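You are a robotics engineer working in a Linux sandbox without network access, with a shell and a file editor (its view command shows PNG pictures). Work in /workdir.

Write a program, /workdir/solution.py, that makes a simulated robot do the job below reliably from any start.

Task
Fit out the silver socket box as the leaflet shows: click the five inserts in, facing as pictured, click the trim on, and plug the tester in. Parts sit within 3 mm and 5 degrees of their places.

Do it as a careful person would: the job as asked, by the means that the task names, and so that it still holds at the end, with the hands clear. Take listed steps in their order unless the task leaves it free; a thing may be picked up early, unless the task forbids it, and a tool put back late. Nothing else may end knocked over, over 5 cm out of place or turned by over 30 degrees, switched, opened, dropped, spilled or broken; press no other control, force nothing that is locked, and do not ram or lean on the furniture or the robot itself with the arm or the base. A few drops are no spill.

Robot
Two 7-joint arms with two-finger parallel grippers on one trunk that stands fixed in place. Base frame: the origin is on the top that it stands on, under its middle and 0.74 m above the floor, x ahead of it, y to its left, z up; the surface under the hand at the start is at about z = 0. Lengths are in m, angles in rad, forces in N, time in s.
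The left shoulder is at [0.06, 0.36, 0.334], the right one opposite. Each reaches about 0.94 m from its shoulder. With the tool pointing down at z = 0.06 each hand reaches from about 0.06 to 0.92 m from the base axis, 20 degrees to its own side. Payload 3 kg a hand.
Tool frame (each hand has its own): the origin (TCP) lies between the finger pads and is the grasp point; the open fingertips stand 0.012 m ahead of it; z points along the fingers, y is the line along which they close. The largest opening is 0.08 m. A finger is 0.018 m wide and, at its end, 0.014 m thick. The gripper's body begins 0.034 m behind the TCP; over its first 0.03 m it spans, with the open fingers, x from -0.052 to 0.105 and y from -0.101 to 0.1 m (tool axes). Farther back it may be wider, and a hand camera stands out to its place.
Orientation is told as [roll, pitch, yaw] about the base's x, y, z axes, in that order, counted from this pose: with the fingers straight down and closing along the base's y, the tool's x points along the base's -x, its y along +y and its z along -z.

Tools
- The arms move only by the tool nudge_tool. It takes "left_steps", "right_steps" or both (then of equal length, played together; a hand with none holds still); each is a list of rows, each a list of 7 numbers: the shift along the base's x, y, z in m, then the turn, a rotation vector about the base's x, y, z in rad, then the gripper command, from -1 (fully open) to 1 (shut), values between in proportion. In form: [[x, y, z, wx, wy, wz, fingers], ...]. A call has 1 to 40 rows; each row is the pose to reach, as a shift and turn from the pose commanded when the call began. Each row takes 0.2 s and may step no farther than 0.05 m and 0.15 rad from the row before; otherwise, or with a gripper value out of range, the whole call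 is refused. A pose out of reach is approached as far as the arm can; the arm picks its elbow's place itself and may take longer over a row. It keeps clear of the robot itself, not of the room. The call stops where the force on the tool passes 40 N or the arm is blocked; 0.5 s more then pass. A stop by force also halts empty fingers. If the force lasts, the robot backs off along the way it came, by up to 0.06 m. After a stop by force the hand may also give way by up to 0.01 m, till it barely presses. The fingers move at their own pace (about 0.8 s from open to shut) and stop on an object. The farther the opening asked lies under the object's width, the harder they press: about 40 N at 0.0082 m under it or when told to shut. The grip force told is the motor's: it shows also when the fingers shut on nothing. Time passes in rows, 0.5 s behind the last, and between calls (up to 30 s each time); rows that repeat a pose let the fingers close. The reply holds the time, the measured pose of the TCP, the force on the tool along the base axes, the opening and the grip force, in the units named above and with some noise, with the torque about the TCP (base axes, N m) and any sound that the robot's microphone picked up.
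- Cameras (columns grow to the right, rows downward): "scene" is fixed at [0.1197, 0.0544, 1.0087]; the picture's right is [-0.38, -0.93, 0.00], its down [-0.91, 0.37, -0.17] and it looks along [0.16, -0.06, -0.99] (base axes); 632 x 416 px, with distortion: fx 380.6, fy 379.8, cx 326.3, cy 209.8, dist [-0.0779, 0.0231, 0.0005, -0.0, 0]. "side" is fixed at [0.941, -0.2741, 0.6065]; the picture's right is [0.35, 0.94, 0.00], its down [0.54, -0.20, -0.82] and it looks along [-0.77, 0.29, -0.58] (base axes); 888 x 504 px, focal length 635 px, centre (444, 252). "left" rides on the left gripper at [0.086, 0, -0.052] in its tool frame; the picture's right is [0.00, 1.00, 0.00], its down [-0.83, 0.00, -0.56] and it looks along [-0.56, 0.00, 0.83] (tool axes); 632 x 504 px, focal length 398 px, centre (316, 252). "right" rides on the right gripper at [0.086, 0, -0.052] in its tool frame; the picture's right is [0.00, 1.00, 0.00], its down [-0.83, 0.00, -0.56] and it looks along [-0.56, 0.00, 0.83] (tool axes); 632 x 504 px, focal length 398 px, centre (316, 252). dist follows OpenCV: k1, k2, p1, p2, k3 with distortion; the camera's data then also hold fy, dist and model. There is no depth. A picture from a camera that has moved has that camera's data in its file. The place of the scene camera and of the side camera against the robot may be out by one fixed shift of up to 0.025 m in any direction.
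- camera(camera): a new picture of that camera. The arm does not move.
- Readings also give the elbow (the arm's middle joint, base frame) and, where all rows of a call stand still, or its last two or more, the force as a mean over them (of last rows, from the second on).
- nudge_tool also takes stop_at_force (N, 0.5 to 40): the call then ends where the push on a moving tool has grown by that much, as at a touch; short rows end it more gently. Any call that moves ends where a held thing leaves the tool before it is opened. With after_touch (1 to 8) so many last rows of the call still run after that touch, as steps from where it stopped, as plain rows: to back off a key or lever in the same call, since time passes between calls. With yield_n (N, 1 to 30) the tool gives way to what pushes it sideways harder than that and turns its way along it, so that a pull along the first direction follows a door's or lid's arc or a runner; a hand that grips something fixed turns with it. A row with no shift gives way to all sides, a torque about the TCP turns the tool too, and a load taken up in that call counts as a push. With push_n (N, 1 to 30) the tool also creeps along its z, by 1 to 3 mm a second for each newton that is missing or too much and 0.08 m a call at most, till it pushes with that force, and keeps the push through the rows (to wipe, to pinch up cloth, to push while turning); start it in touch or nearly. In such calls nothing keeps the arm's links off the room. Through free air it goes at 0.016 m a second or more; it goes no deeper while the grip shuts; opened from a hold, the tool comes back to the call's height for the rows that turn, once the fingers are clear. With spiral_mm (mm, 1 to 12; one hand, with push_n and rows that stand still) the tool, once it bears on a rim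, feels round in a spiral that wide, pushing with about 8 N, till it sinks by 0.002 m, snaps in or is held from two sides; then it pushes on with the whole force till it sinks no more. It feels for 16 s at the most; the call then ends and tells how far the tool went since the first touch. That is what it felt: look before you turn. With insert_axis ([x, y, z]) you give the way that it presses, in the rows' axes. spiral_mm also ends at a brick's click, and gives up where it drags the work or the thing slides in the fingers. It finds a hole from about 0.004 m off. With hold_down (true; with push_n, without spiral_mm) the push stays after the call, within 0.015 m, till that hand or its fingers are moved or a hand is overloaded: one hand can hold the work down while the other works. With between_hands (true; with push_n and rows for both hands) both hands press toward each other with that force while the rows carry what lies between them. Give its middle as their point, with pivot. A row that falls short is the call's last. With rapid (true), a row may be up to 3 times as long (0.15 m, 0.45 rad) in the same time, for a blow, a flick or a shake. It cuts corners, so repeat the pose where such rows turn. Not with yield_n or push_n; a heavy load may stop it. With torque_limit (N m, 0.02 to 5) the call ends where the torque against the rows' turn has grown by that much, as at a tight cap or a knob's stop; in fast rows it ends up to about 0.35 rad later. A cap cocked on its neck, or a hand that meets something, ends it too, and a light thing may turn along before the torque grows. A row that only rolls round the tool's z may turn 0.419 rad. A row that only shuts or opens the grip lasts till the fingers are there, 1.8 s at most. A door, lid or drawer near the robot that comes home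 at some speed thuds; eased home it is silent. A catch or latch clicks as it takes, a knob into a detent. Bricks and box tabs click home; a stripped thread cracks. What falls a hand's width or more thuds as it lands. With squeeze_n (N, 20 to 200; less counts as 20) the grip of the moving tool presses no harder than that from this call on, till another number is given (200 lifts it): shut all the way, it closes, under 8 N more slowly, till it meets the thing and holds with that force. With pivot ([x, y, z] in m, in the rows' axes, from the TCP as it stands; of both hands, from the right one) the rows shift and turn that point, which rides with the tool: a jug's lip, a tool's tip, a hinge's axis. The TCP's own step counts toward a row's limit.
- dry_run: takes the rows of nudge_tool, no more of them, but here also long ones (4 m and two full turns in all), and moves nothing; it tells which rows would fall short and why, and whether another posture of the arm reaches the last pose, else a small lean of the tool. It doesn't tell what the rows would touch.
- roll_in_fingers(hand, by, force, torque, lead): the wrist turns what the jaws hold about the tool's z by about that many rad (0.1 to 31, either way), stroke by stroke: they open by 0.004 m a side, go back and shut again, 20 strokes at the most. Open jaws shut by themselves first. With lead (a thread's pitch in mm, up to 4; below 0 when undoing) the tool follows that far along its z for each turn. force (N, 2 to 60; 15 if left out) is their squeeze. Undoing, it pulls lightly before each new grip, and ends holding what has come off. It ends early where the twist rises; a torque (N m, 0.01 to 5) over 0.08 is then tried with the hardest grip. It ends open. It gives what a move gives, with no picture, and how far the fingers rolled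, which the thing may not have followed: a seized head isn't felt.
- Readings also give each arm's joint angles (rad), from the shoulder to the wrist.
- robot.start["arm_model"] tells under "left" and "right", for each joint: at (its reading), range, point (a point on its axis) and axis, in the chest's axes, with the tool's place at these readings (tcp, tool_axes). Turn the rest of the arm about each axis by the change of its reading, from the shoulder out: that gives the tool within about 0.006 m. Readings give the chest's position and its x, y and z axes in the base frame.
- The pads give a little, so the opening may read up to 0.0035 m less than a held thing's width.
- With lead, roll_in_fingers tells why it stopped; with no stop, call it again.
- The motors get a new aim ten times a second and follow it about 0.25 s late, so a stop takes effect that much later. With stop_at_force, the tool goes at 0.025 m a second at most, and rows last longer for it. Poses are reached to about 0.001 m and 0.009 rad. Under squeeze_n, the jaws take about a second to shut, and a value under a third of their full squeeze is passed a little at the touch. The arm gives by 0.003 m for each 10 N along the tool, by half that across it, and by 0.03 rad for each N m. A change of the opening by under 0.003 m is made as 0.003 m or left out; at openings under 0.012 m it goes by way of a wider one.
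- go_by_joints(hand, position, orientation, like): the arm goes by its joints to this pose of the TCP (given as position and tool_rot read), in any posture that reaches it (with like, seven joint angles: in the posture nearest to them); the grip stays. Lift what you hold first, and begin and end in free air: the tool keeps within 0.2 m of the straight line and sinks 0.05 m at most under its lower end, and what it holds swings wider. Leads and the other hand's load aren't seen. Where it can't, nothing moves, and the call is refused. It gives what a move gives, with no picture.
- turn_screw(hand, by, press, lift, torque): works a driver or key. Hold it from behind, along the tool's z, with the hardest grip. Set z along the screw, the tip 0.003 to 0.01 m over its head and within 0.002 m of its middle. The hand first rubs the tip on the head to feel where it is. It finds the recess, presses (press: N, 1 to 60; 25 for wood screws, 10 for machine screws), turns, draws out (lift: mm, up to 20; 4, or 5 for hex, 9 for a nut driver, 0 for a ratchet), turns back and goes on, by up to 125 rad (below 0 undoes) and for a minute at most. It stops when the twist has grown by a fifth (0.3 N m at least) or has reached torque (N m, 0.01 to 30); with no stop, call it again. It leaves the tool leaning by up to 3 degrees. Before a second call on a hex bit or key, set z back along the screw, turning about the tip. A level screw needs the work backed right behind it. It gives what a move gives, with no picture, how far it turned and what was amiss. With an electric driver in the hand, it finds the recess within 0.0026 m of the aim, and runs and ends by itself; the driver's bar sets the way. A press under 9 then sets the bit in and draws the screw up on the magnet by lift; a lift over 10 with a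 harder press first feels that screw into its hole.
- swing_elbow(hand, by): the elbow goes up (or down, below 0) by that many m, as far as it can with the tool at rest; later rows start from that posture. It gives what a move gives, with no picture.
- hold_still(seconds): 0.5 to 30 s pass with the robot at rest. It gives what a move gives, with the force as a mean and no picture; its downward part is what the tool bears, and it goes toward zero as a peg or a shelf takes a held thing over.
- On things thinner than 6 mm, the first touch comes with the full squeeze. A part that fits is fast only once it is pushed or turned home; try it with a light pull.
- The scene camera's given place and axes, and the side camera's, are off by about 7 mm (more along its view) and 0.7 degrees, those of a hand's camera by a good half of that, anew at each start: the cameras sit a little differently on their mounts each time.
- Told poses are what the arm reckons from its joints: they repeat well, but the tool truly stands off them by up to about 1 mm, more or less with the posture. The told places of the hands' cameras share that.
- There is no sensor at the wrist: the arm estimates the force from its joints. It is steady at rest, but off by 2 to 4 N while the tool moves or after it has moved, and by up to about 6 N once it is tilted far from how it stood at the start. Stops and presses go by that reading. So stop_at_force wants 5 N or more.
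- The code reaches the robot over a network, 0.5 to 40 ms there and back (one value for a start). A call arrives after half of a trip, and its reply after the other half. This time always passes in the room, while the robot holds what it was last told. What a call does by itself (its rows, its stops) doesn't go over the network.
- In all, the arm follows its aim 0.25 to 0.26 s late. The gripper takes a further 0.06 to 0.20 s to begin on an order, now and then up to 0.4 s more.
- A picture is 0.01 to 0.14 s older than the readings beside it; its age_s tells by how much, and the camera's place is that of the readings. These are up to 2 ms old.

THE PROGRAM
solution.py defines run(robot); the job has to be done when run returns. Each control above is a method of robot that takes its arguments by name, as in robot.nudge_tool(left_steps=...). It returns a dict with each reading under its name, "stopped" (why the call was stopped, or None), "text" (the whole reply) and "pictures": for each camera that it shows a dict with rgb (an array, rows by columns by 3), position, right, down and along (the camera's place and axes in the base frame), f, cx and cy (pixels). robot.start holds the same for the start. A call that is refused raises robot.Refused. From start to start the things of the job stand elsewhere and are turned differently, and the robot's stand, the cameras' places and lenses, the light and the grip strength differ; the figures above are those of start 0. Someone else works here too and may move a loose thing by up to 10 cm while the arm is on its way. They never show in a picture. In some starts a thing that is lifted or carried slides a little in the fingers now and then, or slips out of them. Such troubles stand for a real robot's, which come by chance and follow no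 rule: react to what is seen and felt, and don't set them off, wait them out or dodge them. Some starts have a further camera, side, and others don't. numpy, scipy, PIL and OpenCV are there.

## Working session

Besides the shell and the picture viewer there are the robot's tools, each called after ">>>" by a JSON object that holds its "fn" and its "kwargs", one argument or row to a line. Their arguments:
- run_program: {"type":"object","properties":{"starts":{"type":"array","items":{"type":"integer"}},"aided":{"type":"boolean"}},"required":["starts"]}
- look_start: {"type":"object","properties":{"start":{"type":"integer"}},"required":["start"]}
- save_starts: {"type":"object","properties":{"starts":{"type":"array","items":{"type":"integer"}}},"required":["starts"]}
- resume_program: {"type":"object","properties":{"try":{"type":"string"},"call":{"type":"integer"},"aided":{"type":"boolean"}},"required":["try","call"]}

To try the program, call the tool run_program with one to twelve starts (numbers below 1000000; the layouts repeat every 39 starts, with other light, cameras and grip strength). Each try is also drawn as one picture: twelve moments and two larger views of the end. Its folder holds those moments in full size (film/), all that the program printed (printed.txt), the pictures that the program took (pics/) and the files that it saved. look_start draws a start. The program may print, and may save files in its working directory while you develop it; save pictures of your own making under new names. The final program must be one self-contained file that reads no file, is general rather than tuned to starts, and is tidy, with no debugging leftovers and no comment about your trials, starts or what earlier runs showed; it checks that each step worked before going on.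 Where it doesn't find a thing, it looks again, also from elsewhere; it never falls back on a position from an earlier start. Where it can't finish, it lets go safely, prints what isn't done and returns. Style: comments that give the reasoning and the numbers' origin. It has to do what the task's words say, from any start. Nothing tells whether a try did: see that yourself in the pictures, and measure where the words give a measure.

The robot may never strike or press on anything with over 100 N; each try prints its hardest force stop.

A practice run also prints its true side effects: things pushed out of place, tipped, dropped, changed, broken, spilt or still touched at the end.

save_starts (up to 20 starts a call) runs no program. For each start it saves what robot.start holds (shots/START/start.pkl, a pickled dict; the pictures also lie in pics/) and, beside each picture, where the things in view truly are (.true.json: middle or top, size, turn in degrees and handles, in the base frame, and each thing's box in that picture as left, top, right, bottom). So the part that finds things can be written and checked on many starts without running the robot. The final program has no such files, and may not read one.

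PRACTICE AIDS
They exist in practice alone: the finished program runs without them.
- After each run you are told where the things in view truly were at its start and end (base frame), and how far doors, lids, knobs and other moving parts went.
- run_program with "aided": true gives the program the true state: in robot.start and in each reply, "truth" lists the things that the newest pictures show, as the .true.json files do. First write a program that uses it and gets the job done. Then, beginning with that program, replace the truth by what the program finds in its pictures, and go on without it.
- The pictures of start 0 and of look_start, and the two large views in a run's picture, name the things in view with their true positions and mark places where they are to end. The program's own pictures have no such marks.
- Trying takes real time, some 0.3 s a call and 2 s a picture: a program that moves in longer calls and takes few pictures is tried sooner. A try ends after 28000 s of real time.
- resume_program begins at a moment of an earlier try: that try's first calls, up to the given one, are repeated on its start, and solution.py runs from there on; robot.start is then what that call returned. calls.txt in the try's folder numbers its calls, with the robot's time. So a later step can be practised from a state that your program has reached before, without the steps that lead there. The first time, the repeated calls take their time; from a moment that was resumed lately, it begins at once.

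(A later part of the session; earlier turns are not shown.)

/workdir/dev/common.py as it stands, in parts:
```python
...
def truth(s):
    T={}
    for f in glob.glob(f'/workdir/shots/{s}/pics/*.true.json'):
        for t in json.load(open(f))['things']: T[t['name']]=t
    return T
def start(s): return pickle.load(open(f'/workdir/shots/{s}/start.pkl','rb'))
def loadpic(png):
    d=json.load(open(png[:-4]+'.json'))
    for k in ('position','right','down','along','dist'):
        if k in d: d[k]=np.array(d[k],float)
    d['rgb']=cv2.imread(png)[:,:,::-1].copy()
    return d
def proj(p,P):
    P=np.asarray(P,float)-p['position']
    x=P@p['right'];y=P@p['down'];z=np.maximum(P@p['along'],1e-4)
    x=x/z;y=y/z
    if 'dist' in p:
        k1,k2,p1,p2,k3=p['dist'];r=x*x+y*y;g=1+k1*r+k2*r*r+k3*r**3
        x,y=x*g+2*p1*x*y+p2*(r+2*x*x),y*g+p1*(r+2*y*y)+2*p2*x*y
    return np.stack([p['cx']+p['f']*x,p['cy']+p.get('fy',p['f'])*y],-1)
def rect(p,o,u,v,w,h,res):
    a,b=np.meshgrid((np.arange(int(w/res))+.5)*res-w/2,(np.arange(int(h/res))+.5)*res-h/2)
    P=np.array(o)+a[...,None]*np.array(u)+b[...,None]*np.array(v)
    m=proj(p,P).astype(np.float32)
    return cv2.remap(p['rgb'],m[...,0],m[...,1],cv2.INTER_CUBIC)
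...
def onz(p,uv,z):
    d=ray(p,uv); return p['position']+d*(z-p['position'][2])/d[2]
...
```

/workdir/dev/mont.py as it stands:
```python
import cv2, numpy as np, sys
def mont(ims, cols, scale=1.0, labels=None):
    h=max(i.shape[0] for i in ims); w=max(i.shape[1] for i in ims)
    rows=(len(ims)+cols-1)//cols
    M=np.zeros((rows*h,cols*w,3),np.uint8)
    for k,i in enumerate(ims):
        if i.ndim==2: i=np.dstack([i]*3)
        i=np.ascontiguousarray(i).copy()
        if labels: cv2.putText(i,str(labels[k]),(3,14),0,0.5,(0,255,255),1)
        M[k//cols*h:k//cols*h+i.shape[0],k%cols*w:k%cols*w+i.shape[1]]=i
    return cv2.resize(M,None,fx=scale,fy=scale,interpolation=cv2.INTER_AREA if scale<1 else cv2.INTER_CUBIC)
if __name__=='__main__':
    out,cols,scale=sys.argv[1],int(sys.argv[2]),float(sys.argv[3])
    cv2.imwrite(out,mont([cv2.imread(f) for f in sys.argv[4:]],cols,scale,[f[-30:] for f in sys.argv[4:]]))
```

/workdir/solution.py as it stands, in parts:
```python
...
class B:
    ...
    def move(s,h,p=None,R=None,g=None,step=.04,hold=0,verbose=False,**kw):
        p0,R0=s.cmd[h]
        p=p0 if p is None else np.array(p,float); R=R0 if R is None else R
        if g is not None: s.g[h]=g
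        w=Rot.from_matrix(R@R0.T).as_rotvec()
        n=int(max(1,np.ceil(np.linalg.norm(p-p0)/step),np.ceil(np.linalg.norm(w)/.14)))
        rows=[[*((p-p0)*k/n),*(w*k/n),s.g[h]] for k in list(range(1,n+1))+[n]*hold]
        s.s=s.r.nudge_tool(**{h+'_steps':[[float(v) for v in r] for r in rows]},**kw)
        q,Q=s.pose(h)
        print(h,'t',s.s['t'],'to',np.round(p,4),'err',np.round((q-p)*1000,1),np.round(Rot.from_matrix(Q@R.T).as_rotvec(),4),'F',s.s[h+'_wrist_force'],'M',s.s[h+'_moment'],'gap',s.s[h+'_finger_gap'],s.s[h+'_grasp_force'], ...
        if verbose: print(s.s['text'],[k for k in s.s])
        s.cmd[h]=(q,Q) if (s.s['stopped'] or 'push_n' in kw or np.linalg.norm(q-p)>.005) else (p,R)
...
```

View /workdir/v/a.png

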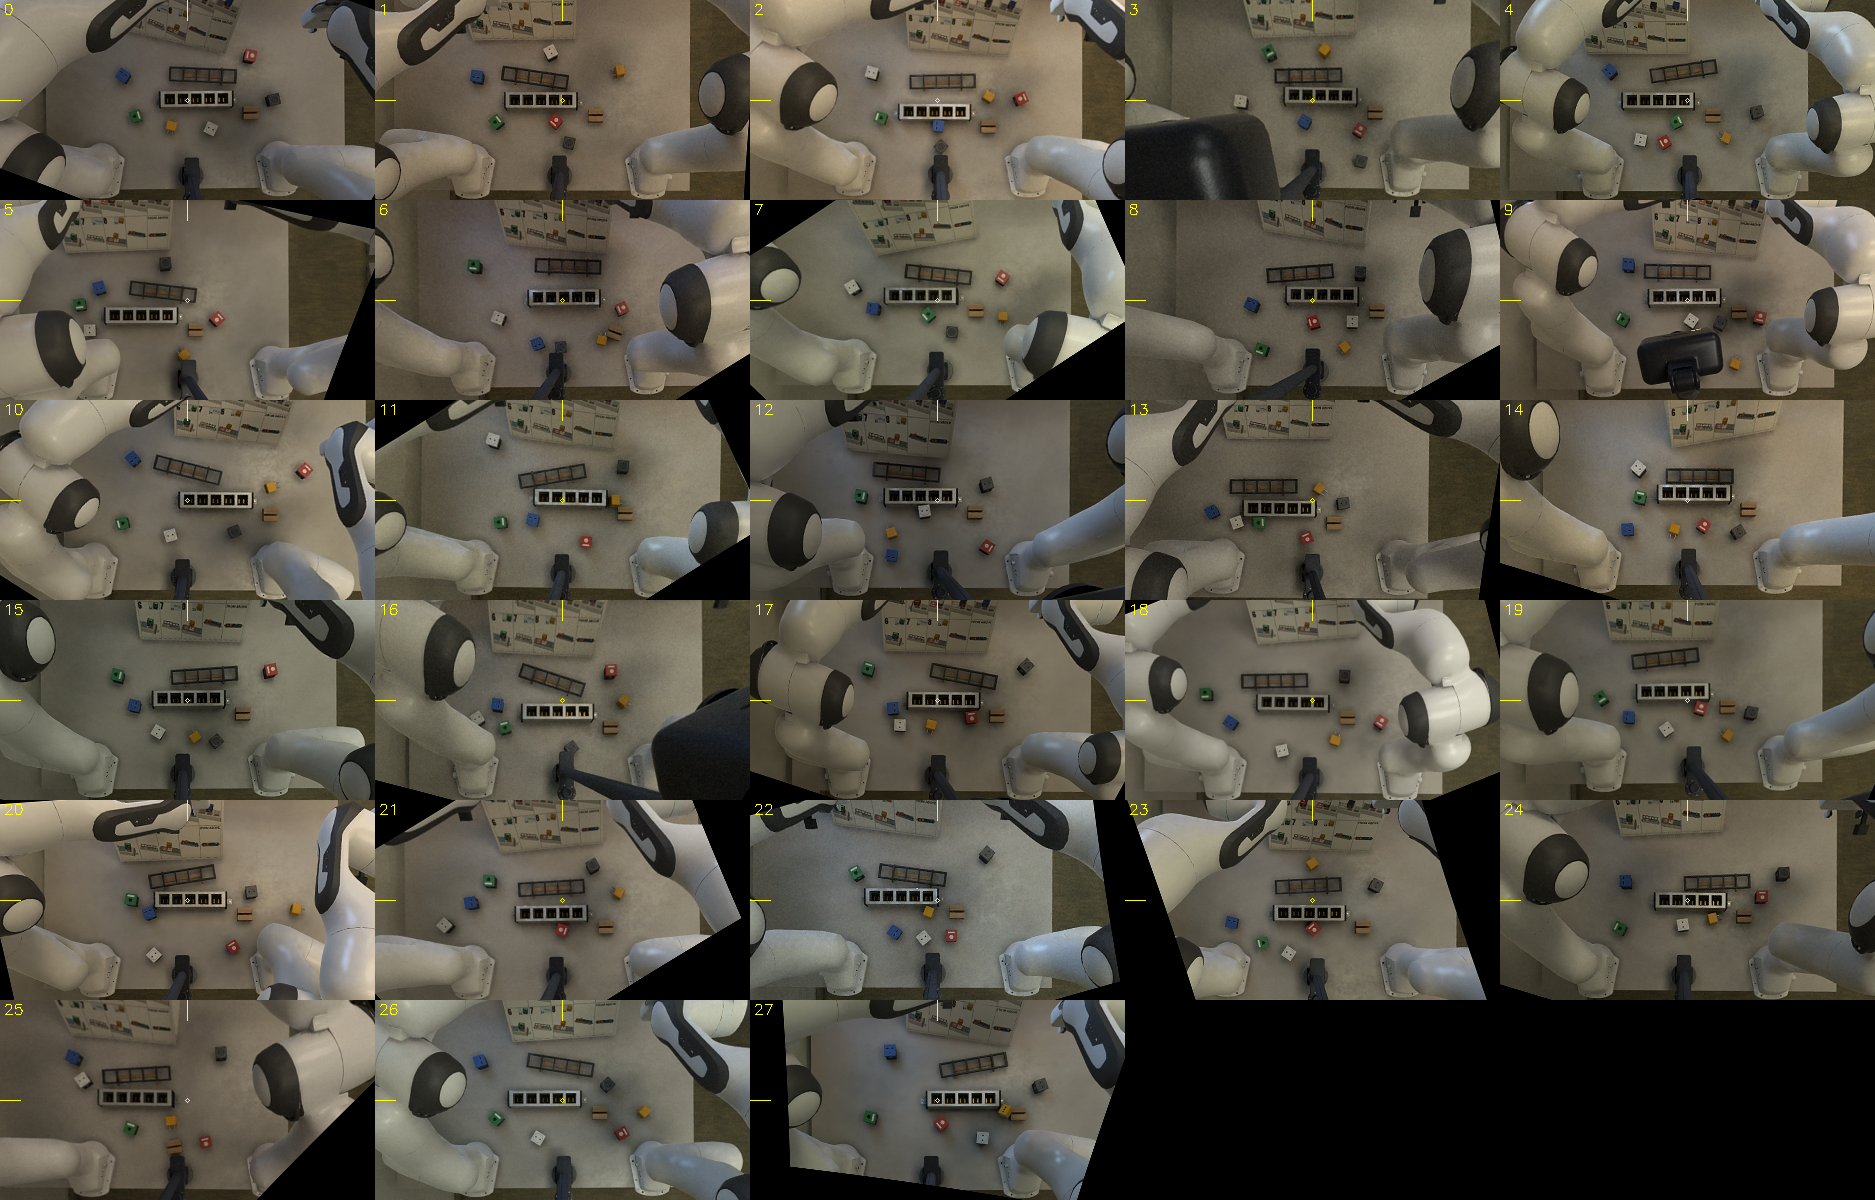

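```bash
cd /workdir/dev && cat > kin0.py <<'E'
from common import *
import re
from scipy.spatial.transform import Rotation as Rot
def fk(m,q):
    R=np.eye(3);t=np.array([0,0,.334]);A=[];P=[]
    for a,p,d in zip(m['axis'],m['point'],np.array(q)-m['at']):
        a=np.array(a)/np.linalg.norm(a);Q=Rot.from_rotvec(a*d).as_matrix()
        A.append(R@a);P.append(R@p+t)
        t=t+R@(np.array(p)-Q@p);R=R@Q
    x=R@m['tcp']+t;A=np.array(A)
    return x,R@np.array(m['tool_axes']).T,np.vstack([np.cross(A,x-np.array(P)).T,A.T])
for run,s in (('003_start0',0),('004_start10',10)):
    S=start(s);M=S['arm_model'];q={h:np.array(S[h+'_joint angles']) for h in M}
    for l in open(f'../runs/{run}/printed.txt'):
        if l.startswith('GJ'):
            q[l.split()[1]]=np.array(eval(re.findall(r'\[.*?\]',l)[1]));continue
        m=re.match(r'(left|right) t .* q (\[.*?\])',l)
        if not m: continue
        h=m[1];q1=np.array(eval(m[2]));a=q[h].copy()
        x0,R0,_=fk(M[h],a);x1,R1,_=fk(M[h],q1);w=Rot.from_matrix(R1@R0.T).as_rotvec()
        for k in list(np.linspace(0,1,40))+[1,1]:
            x,R,J=fk(M[h],a);e=np.r_[x0+(x1-x0)*k-x,Rot.from_matrix(Rot.from_rotvec(w*k).as_matrix()@R0@R.T).as_rotvec()]
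            a+=np.linalg.pinv(J)@e
        print(h,q1,np.round(a-q1,2));q[h]=q1
p=loadpic('../runs/004_start10/pics/028_right.png')
def u(x,y,c,r): return ((x-c*505.6)/.8,(y-r*403.2)/.8)
print(onz(p,u(637,586,1,1),-.74),onz(p,u(667,680,1,1),-.74))
E
python3 kin0.py
```

```text
left [ 0.164 -0.871 -0.11   2.761 -0.089  1.25   0.12 ] [ 0.01 -0.   -0.01 -0.   -0.01  0.    0.01]
right [ 0.216 -0.73   0.264  2.693  0.183  1.168  0.344] [-0. -0.  0. -0.  0.  0. -0.]
right [ 0.117  0.286  0.435  2.311 -0.518  0.501  1.222] [ 0. -0. -0.  0.  0. -0. -0.]
right [ 0.328  0.536  0.415  1.915 -0.555  0.703  1.347] [-0.01  0.    0.01 -0.   -0.01  0.    0.01]
right [ 0.55   0.852  0.384  1.356 -0.543  0.956  1.358] [-0.01  0.    0.01 -0.   -0.01  0.    0.01]
right [ 0.443  0.735  0.435  1.293 -0.485  1.114  1.211] [ 0.01 -0.   -0.02  0.    0.01 -0.   -0.01]
right [ 0.113  0.23   0.452  2.061 -0.323  0.775  1.012] [-0.02  0.    0.02 -0.   -0.01  0.    0.  ]
right [-0.003  0.271  0.66   2.168  0.208  1.241  0.567] [ 0.03 -0.01 -0.04 -0.    0.01  0.   -0.01]
right [ 0.136 -0.241  0.785  2.925  0.431  0.419  0.508] [-0.01 -0.    0.01 -0.    0.    0.   -0.  ]
right [ 0.082  0.185  0.913  2.548 -0.307  0.503  1.257] [ 0.01 -0.   -0.01  0.    0.01 -0.   -0.  ]
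right [-0.29   0.11   0.871  2.698 -0.23   0.38   0.792] [ 0.05 -0.01 -0.05  0.    0.02 -0.   -0.02]
right [ 0.195 -0.38   0.658  2.953  0.457  0.539 -1.15 ] [-0.01 -0.    0.02 -0.    0.01  0.   -0.01]
right [-0.326 -1.234  1.463  3.035  1.426  1.246 -1.782] [ 0.6   0.77 -0.89  0.1  -0.86 -0.78  0.5 ]
right [-0.353 -1.635  1.583  3.033  1.59   1.639 -1.751] [ 0.02  0.4  -0.12  0.01 -0.16 -0.39  0.02]
right [-0.002 -1.429  1.574  2.902  1.538  1.435 -1.325] [ 0.   -0.19  0.03  0.    0.07  0.18  0.  ]
right [-0.466 -0.658  1.861  2.48   1.025  0.75  -0.99 ] [ 0.15 -0.79 -0.22 -0.04  0.51  0.68 -0.18]
right [-0.55  -1.023  0.705  2.815  0.618  1.286 -0.335] [ 0.  0. -0.  0. -0. -0.  0.]
left [ 0.278 -0.07   0.005  2.873 -0.002  0.34   0.283] [ 0.01 -0.   -0.01 -0.   -0.    0.    0.  ]
left [-0.449 -0.972  1.47   3.033  1.401  0.986 -0.321] [ 0.91  0.65 -1.35  0.12 -1.27 -0.68  0.77]
left [-0.031 -1.031  1.571  2.882  1.407  1.051 -0.248] [ 0.    0.05 -0.01  0.   -0.02 -0.04  0.01]
left [-0.054 -0.846  1.541  2.885  1.319  0.88  -2.334] [ 0.  0. -0.  0. -0. -0.  0.]
left [-0.75  -1.492  0.822  2.887  0.826  1.669 -0.564] [ 0.11  0.1  -0.05  0.02 -0.07 -0.1   0.09]
left [ 0.253 -0.712 -0.202  2.531 -0.136  1.314  0.133] [ 0. -0. -0. -0. -0.  0.  0.]
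right [ 0.609 -0.422  0.168  2.731  0.087  0.827 -0.866] [-0. -0.  0. -0.  0.  0. -0.]
right [ 1.143 -0.431  0.033  2.585  0.278  1.11  -2.11 ] [ 0.  0. -0.  0. -0. -0.  0.]
right [ 1.108 -0.353 -0.138  2.265  0.382  1.532 -2.229] [ 0. -0. -0.  0. -0. -0.  0.]
right [ 1.035 -1.175  0.298  2.988  0.538  1.23  -1.258] [-0.01 -0.    0.   -0.    0.    0.   -0.  ]
right [ 0.41  -0.44   0.37   2.723  0.208  0.846 -0.958] [-0. -0.  0. -0.  0.  0. -0.]
right [ 0.799 -0.789  0.627  2.875  0.506  1.016 -0.579] [ 0.  0. -0.  0. -0. -0.  0.]
right [ 0.426 -0.438  0.353  2.723  0.195  0.846 -0.949] [-0.02 -0.    0.02 -0.    0.01  0.   -0.01]
[-0.8251  0.5723 -0.74  ] [-1.7627  0.628  -0.74  ]
```

```bash
cd /workdir/dev
cat > dims.py <<'E'
from common import *
from scipy.optimize import least_squares
from scipy.ndimage import map_coordinates, gaussian_filter1d
from scipy.spatial.transform import Rotation as Rot
def cor(p,c):
    R=np.array([p['right'],p['down'],p['along']]).T;q=dict(p)
    q['position']=p['position']+R@c[:3];R=R@Rot.from_rotvec(c[3:]).as_matrix()
    q['right'],q['down'],q['along']=R.T;return q
P={n:loadpic(f'../runs/003_start0/pics/{n:03d}_right.png') for n in (16,18,21,23,26,28,30,32,35)}
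def U(x,y): return np.array([631-x%632,503-y%504],float)
# hand-read bay corners: (pic, bay, sx(right), sy(far), px)
C=[(16,0,-1,1,U(715,296)),(16,0,-1,-1,U(715,366)),(16,4,1,1,U(1131,296)),(16,4,1,-1,U(1131,365)),(16,2,-1,1,U(889,296)),(16,2,1,-1,U(958,365)),
(18,4,1,-1,U(1658,285)),(18,4,-1,-1,U(1552,286)),(18,4,1,1,U(1648,206)),(18,3,-1,-1,U(1422,286)),(21,0,-1,-1,U(141,789)),(21,0,1,1,U(255,710)),(21,2,1,-1,U(508,790)),
(26,4,1,-1,U(1540,803)),(26,4,1,1,U(1630,804)),(26,3,-1,-1,U(1547,662)),(26,0,-1,-1,U(1556,528)),(28,4,1,-1,U(332,170)),(28,4,1,1,U(421,169))]
def corner(x,b,sx,sy): return np.array([x[0]+sy*x[5]/2,x[1]-(b-2)*x[3]-sx*x[4]/2,x[2]])
def f(x): return np.concatenate([proj(cor(P[n],x[6:]),corner(x,b,sx,sy))-uv for n,b,sx,sy,uv in C]+[x[6:9]/.004*.3,x[9:]/.007*.3])
x=least_squares(f,np.r_[.3,-.02,.04,.052,.041,.041,np.zeros(6)],x_scale=.001).x;print(x,f(x).std())
def finger(uv): return (uv[1]>372 and (uv[0]<170 or uv[0]>455)) or not(8<uv[0]<624 and 8<uv[1]<496)
def edge(p,X,T,w=3):
    a=proj(p,X);t=proj(p,X+T*1e-4)-a;t/=np.linalg.norm(t);n=np.array([-t[1],t[0]])
    if finger(a): return None
    s=np.arange(-w-2,w+2.01,.25);pts=a+s[:,None,None]*n+np.arange(-2,3)[None,:,None]*t
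    v=np.stack([map_coordinates(p['rgb'][...,c].astype(float),[pts[...,1],pts[...,0]],order=1).mean(1) for c in range(3)],1)
    g=np.linalg.norm(gaussian_filter1d(v,3,axis=0,order=1),axis=1)[8:-8];k=g.argmax()
    if k in(0,len(g)-1) or g[k]<1: return None
    return a+n*(s[8+k]+.125*(g[k-1]-g[k+1])/(g[k-1]-2*g[k]+g[k+1])),n
for it in range(3):
    O=[]
    for n in P:
        p=cor(P[n],x[6:]);L=[]
        for b in range(5):
            for s in(-1,1):
                for t in np.linspace(-.8,.8,5):
                    for a,T in(((s,t),[1,0,0]),((t,s),[0,1,0])):
                        e=edge(p,corner(x,b,*a),np.array(T))
                        if e: L.append((b,*a,*e[0],*e[1]))
        O.append((n,np.array(L)))
    def f(x): return np.concatenate([((proj(cor(P[n],x[6:]),np.stack([x[0]+L[:,2]*x[5]/2,x[1]-(L[:,0]-2)*x[3]-L[:,1]*x[4]/2,0*L[:,0]+x[2]],1))-L[:,3:5]-.5)*L[:,5:]).sum(1) for n,L in O]+[x[6:9]/.004*.3,x[9:]/.007*.3])
    x=least_squares(f,x,x_scale=.001,loss='cauchy',f_scale=.4).x;print(x*1000,np.median(abs(f(x))),len(f(x)))
pickle.dump(x,open('cal0.pkl','wb'))
Q={n:cor(P[n],x[6:]) for n in P}
for q in Q.values(): q['cx']-=.5;q['cy']-=.5
T=truth(0)
def face(p,name,z=.038,w=.06,h=.06,res=.00015):
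    t=T[name];a=np.radians(t['yaw']);u=np.array([np.cos(a),np.sin(a),0]);v=np.array([np.sin(a),-np.cos(a),0])
    im=rect(p,[*t['centre'][:2],z],u,v,w,h,res)[:,:,::-1];im=np.clip(im*1.5,0,255).astype(np.uint8).copy()
    for i in range(0,int(w*1000)+1,5):
        for j in range(0,int(h*1000)+1,5): cv2.circle(im,(int(i/1000/res),int(j/1000/res)),2 if (i,j)==(int(w*500),int(h*500)) else 1,(255,255,0),-1)
    return im
L={n:loadpic(f'../runs/003_start0/pics/{n:03d}_left.png') for n in (39,41,43,46)}
r0=cor(start(0)['pictures']['right'],x[6:])
ims=[face(r0,'red breaker insert'),face(Q[32],'white socket insert'),face(L[39],'blue charger insert'),face(L[41],'green network insert'),face(Q[35],'green network insert'),face(Q[26],'white socket insert'),face(Q[35],'yellow socket tester',.036,.08,.08,.0002),face(Q[35],'yellow socket tester',.018,.08,.08,.0002),face(Q[28],'tester stand',.025,.08,.08,.0002)]
for n,(a,b) in ((35,(402,72)),(23,(555,145)),(26,(115,215))):
    ims.append(cv2.resize(np.clip(P[n]['rgb'][::-1,::-1,::-1][b-66:b+67,a-66:a+67]*2.,0,255).astype(np.uint8),(400,400),interpolation=cv2.INTER_CUBIC))
cv2.imwrite('../v/a.png',np.vstack([mont(ims,4),face(Q[16],'black trim frame',.02,.32,.08,.0002)]))
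E
python3 dims.py
```

```text
[ 0.3    -0.0249  0.0427  0.0522  0.0422  0.042   0.0027 -0.0018 -0.0034  0.0003 -0.0029 -0.0012] 0.8068247559663426
[300.4805 -25.0438  42.4014  52.0796  41.4726  41.4759   2.9178  -2.0086  -1.8117  -0.2508  -5.9786  -0.3219] 0.14205381760453847 522
[300.3445 -24.8624  41.8239  52.0737  41.4663  41.4932   3.0714  -2.0854  -1.2116   0.0166  -5.9156   0.1788] 0.1529547206269304 549
[300.3455 -24.8637  41.826   52.0735  41.4629  41.4929   3.0689  -2.0822  -1.2135   0.026   -5.9064   0.1883] 0.1552736344402106 548
```

View /workdir/v/a.png

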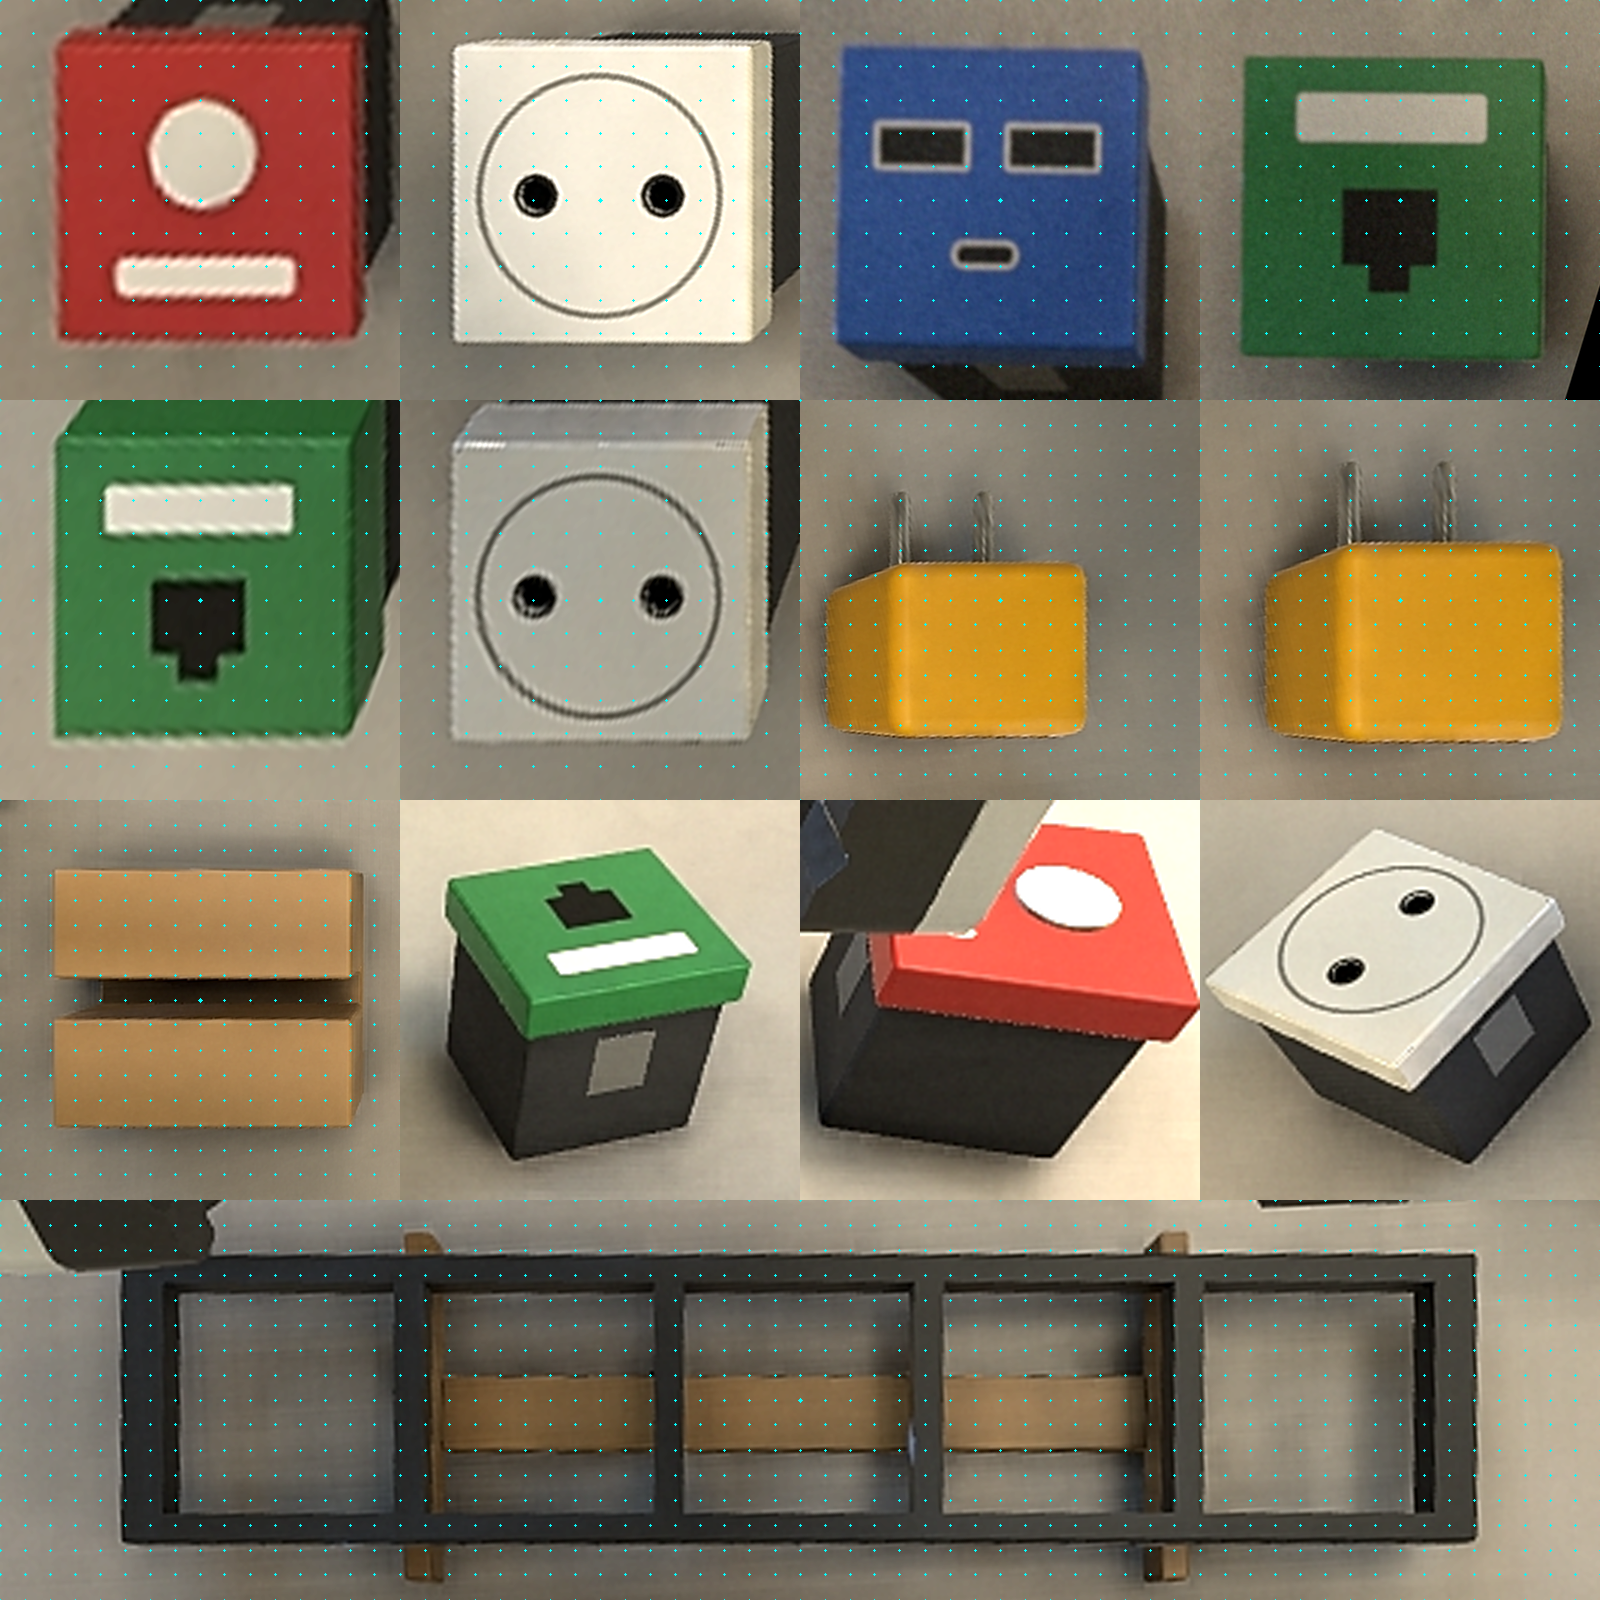

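```bash
mkdir -p /workdir/dev/parts && cd /workdir/dev
cat > parts/a_head.py <<'E'
"""Fit out the socket box: five inserts, the trim frame, then the tester.

Every thing is known by its shape and is found by fitting that shape to the edges in the hand
cameras' pictures. A planner picks hand, grip and path against a model of the arms and of what
was seen. Each step is checked by sight and touch and is repeated where it did not take.

Poses are 4 x 4 matrices in the base frame; lengths are in m unless they are multiplied by MM.
"""
import itertools
from collections import namedtuple

import cv2
import numpy as np
from scipy.spatial.transform import Rotation

MM = 0.001
DEG = np.pi / 180
X, Y, Z = np.eye(3)
HANDS = ("left", "right")
SIDE = {"left": 1, "right": -1}
# The tool's axes at roll = pitch = yaw = 0, and the hand camera's place and view in them.
DOWN = np.diag([-1.0, 1.0, -1.0])
CAMERA_AT = np.array([0.086, 0, -0.052])
CAMERA_ALONG = np.array([-0.5625, 0, 0.8268])


# ---------------------------------------------------------------------------------- geometry

def turn(vector):
    return Rotation.from_rotvec(vector).as_matrix()


def turn_vector(matrix):
    return Rotation.from_matrix(matrix).as_rotvec()


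def unit(v):
    return v / np.maximum(np.linalg.norm(v, axis=-1, keepdims=True), 1e-12)


def pose_at(position=(0, 0, 0), axes=np.eye(3)):
    pose = np.eye(4)
    pose[:3, :3], pose[:3, 3] = axes, position
    return pose


def inverse(pose):
    return pose_at(-pose[:3, 3] @ pose[:3, :3], pose[:3, :3].T)


def shifted(pose, shift):
    return pose_at(pose[:3, 3] + shift, pose[:3, :3])


def backed(tool, distance):
    """The tool pose drawn back along its fingers."""
    return shifted(tool, -distance * tool[:3, 2])


def transform(pose, points):
    """Points (n x 3) under one pose or under a stack of poses."""
    return points @ np.swapaxes(pose[..., :3, :3], -1, -2) + pose[..., None, :3, 3]


def offset(start, end):
    """Shift and rotation vector, in base axes, that take one pose to another."""
    return np.r_[end[:3, 3] - start[:3, 3], turn_vector(end[:3, :3] @ start[:3, :3].T)]


def stepped(pose, step):
    return pose_at(pose[:3, 3] + step[:3], turn(step[3:]) @ pose[:3, :3])


def near(a, b, distance, angle):
    step = offset(a, b)
    return np.linalg.norm(step[:3]) <= distance and np.linalg.norm(step[3:]) <= angle


def line(start, step, count):
    """Evenly spaced poses from just after start to start + step."""
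    steps = np.outer(np.arange(1, count + 1) / count, step)
    poses = np.tile(start, (count, 1, 1))
    poses[:, :3, :3] = turn(steps[:, 3:]) @ start[:3, :3]
    poses[:, :3, 3] += steps[:, :3]
    return poses


def grid(*axes):
    return np.array(list(itertools.product(*axes)), float)


class Solids:
    """A set of cuboids, each given as (pose, low corner, high corner)."""

    def __init__(self, cuboids):
        self.cuboids = list(cuboids)
        self.axes = np.array([p[:3, :3] for p, _, _ in self.cuboids]).reshape(-1, 3, 3)
        self.middle = np.array([p[:3, 3] @ p[:3, :3] + np.add(lo, hi) / 2
                                for p, lo, hi in self.cuboids]).reshape(-1, 1, 3)
        self.half = np.array([np.subtract(hi, lo) / 2
                              for _, lo, hi in self.cuboids]).reshape(-1, 1, 3)

    def distance(self, points):
        """Signed distance from each point to the nearest cuboid."""
        flat = points.reshape(-1, 3).T
        nearest = np.full(flat.shape[1], np.inf)
        for axes, middle, half in zip(self.axes, self.middle, self.half):
            beyond = np.abs(axes.T @ flat - middle.T) - half.T
            outside = np.sqrt((np.maximum(beyond, 0) ** 2).sum(0))
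            nearest = np.minimum(nearest, outside + np.minimum(beyond.max(0), 0))
        return nearest.reshape(points.shape[:-1])

    def hide(self, points, eye):
        """Which points have a cuboid between them and the eye (the slab test)."""
        start = points @ self.axes - self.middle
        way = (eye - points) @ self.axes + 1e-12
        a, b = (-self.half - start) / way, (self.half - start) / way
        enter, leave = np.minimum(a, b).max(-1), np.maximum(a, b).min(-1)
        return ((enter < leave) & (leave > 0) & (enter < 1)).any(0)


E
cat > parts/d_arm.py <<'E'
# -------------------------------------------------------------------------------------- arms

def balls(points, radius):
    points = np.reshape(points, (-1, 3))
    return np.c_[points, np.full(len(points), radius)]


# The gripper's body (0.2 m across, from 0.034 m behind the TCP) and its camera, as spheres.
PALM = np.vstack([
    balls(grid([-8, 8], np.linspace(-90, 90, 11), [-48]), 15),
    balls(grid([0], np.linspace(-76, 76, 7), [-70, -92]), 30),
    balls(grid([50, 74, 96], [-12, 12], [-52, -78]), 19)]) * MM


def finger_balls(gap):
    """Fingers are 18 mm wide, end 12 mm past the TCP 14 mm thick, and flare toward the palm."""
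    one = np.vstack([balls(grid([-5.5, 0, 5.5], [3.5, 10.5], [8.5, 2, -4.5]), 4),
                     balls(grid([-5, 5], [13], [-13]), 6.5),
                     balls(grid([-5, 5], [19], [-23, -31]), 7)]) * MM
    one[:, 1] += gap / 2
    return np.vstack([one, one * [1, -1, 1, 1]])


def hand_balls(gap):
    return np.vstack([PALM, finger_balls(gap)])


def clearance(solids, poses, spheres):
    """Least distance to the solids of spheres that ride on each of the poses."""
    return (solids.distance(transform(poses, spheres[:, :3])) - spheres[:, 3]).min(-1)


class Arm:
    """Kinematics and bulk of one arm. Methods take stacks of postures (n x 7)."""

    def __init__(self, model, chest):
        self.zero = np.array(model["at"])
        self.low, self.high = np.array(model["range"]).T
        self.points = transform(chest, np.array(model["point"]))
        self.axes = unit(np.array(model["axis"]) @ chest[:3, :3].T)
        self.tool = chest @ pose_at(model["tcp"],
                                    turn(turn_vector(np.array(model["tool_axes"]).T)))
        self.twists = np.zeros((7, 4, 4))
        self.twists[:, :3, :3] = np.cross(np.eye(3), self.axes[:, None])
        self.twists[:, :3, 3] = np.cross(self.points, self.axes)
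        self.shoulder = shoulder = self.points[1]
        upper, elbow, wrist, flange = self.points[[2, 3, 4, 6]]
        # The links of this kind of arm are tubes of about 0.06 m radius; the forearm runs out
        # into a thinner bar 0.08 m to one side of the wrist.
        forearm = self.axes[4] * np.sign(self.axes[4] @ (wrist - elbow))
        back, aside = -self.tool[:3, 2], self.axes[5]
        parts = [
            (0, 0.065, [shoulder + s * self.axes[1] for s in (-0.065, 0, 0.065)]),
            (0, 0.065, [shoulder - s * Z for s in (0.07, 0.13, 0.19, 0.25)]),
            (1, 0.065, [shoulder + s * (upper - shoulder) for s in (0.3, 0.5, 0.7, 0.9)]),
            (2, 0.062, [elbow + s * self.axes[3] for s in (-0.055, 0, 0.055)]),
            (4, 0.06, [wrist - s * forearm for s in (0.32, 0.26, 0.2)]),
            (4, 0.036, [wrist - s * forearm + 0.075 * aside for s in (0.16, 0.11, 0.06)]),
            (4, 0.05, [wrist + s * aside for s in (0, 0.04, 0.08)]),
            (5, 0.048, [flange + s * back for s in (0.03, 0.07, 0.11, 0.15)])]
        self.link = np.array([link for link, _, points in parts for _ in points])
        self.spheres = np.vstack([balls(points, radius) for _, radius, points in parts])

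    def frames(self, q):
        angle = (q - self.zero)[..., None, None]
        frames = (np.eye(4) + np.sin(angle) * self.twists
                  + (1 - np.cos(angle)) * (self.twists @ self.twists))
        for j in range(1, 7):
            frames[..., j, :, :] = frames[..., j - 1, :, :] @ frames[..., j, :, :]
        return frames

    def pose(self, q):
        return self.frames(q)[..., 6, :, :] @ self.tool

    def centres(self, q):
        frames = self.frames(q)[..., self.link, :, :]
        return transform(frames, self.spheres[:, None, :3])[..., 0, :]

    def room(self, q):
        """The angle left to the nearest joint stop."""
        return np.minimum(q - self.low, self.high - q).min(-1)

    def _linearise(self, q, goals):
        frames = self.frames(q)
        tool = frames[:, 6] @ self.tool
        axes = (frames[..., :3, :3] @ self.axes[..., None])[..., 0]
        levers = tool[:, None, :3, 3] - transform(frames, self.points[:, None])[..., 0, :]
        columns = np.concatenate([np.cross(axes, levers), axes], -1)
        jacobian = columns.swapaxes(1, 2)
        error = np.c_[goals[:, :3, 3] - tool[:, :3, 3],
                      turn_vector(goals[:, :3, :3] @ tool[:, :3, :3].swapaxes(1, 2))]
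        return jacobian, columns @ np.linalg.inv(jacobian @ columns + 1e-4 * np.eye(6)), error

    def solve(self, seeds, goals):
        """Postures for the goals, eased off the joint stops, and which of them get there."""
        q = seeds.copy()
        for round_ in range(36):
            jacobian, solver, error = self._linearise(q, goals)
            ease = (np.clip(q, self.low + 0.3, self.high - 0.3) - q)[..., None] * (round_ < 30)
            step = (ease + solver @ (error[..., None] - jacobian @ ease))[..., 0]
            step /= np.maximum(1, np.abs(step).max(1, keepdims=True) / 0.4)
            q = np.clip(q + step, self.low, self.high)
        return q, np.abs(error).max(1) < MM

    def follow(self, q, paths):
        """Postures along tool paths (n x k poses), and which paths can be followed.

        Like nudge_tool, it moves the joints by as little as it can."""
        postures, good = [], np.ones(len(q), bool)
        for goals in paths.swapaxes(0, 1):
            before = q
            for _ in range(2):
                _, solver, error = self._linearise(q, goals)
                q = q + np.clip((solver @ error[..., None])[..., 0], -0.5, 0.5)
            good &= ((np.abs(error).max(1) < 0.03) & (np.abs(q - before).max(1) < 0.45)
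                     & (self.room(q) > 0.02))
            postures.append(q)
        return np.stack(postures, 1), good


def looking(target, distance, yaw=0.0, slant=0.0):
    """The tool pose whose camera looks at the target, slant away from straight down."""
    axes = turn(yaw * Z) @ turn((np.arccos(CAMERA_ALONG[2]) - slant) * Y) @ DOWN
    return pose_at(target - axes @ (CAMERA_AT + distance * CAMERA_ALONG), axes)


E
cat parts/a_head.py parts/d_arm.py > ../solution.py; cat >> ../solution.py <<'E'
import pickle
def run(robot):
    S=[robot.start]
    arms={h:Arm(S[0]['arm_model'][h],pose_at(S[0]['chest position'])) for h in HANDS}
    def tool(h): return pose_at(S[0][h+'_position'],Rotation.from_euler('xyz',S[0][h+'_tool_rot']).as_matrix()@DOWN)
    def go(h,T):
        q,ok=arms[h].solve(np.array([[.3,-.3,0,2,0,1.5,0]]),T[None])
        S[0]=robot.go_by_joints(hand=h,position=T[:3,3].tolist(),orientation=Rotation.from_matrix(T[:3,:3]@DOWN).as_euler('xyz').tolist(),like=q[0].tolist())
    S[0]=robot.nudge_tool(**{h+'_steps':[[0,0,(.42-tool(h)[2,3])*k/4,0,0,0,-1] for k in range(1,5)] for h in HANDS})
    for h in HANDS: go(h,pose_at([.36,.38*SIDE[h],.47],DOWN))
    for h in HANDS:
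        go(h,looking([.28,.22*SIDE[h],0],.5,0,0));robot.camera(camera=h)
        go(h,looking([.5,.1*SIDE[h],0],.55,0,22*DEG));robot.camera(camera=h)
        go(h,looking([.22,.1*SIDE[h],0],.27,-SIDE[h]*1.2,30*DEG));robot.camera(camera=h)
        go(h,pose_at([.36,.38*SIDE[h],.47],DOWN))
E
```

```text
(no output)
```

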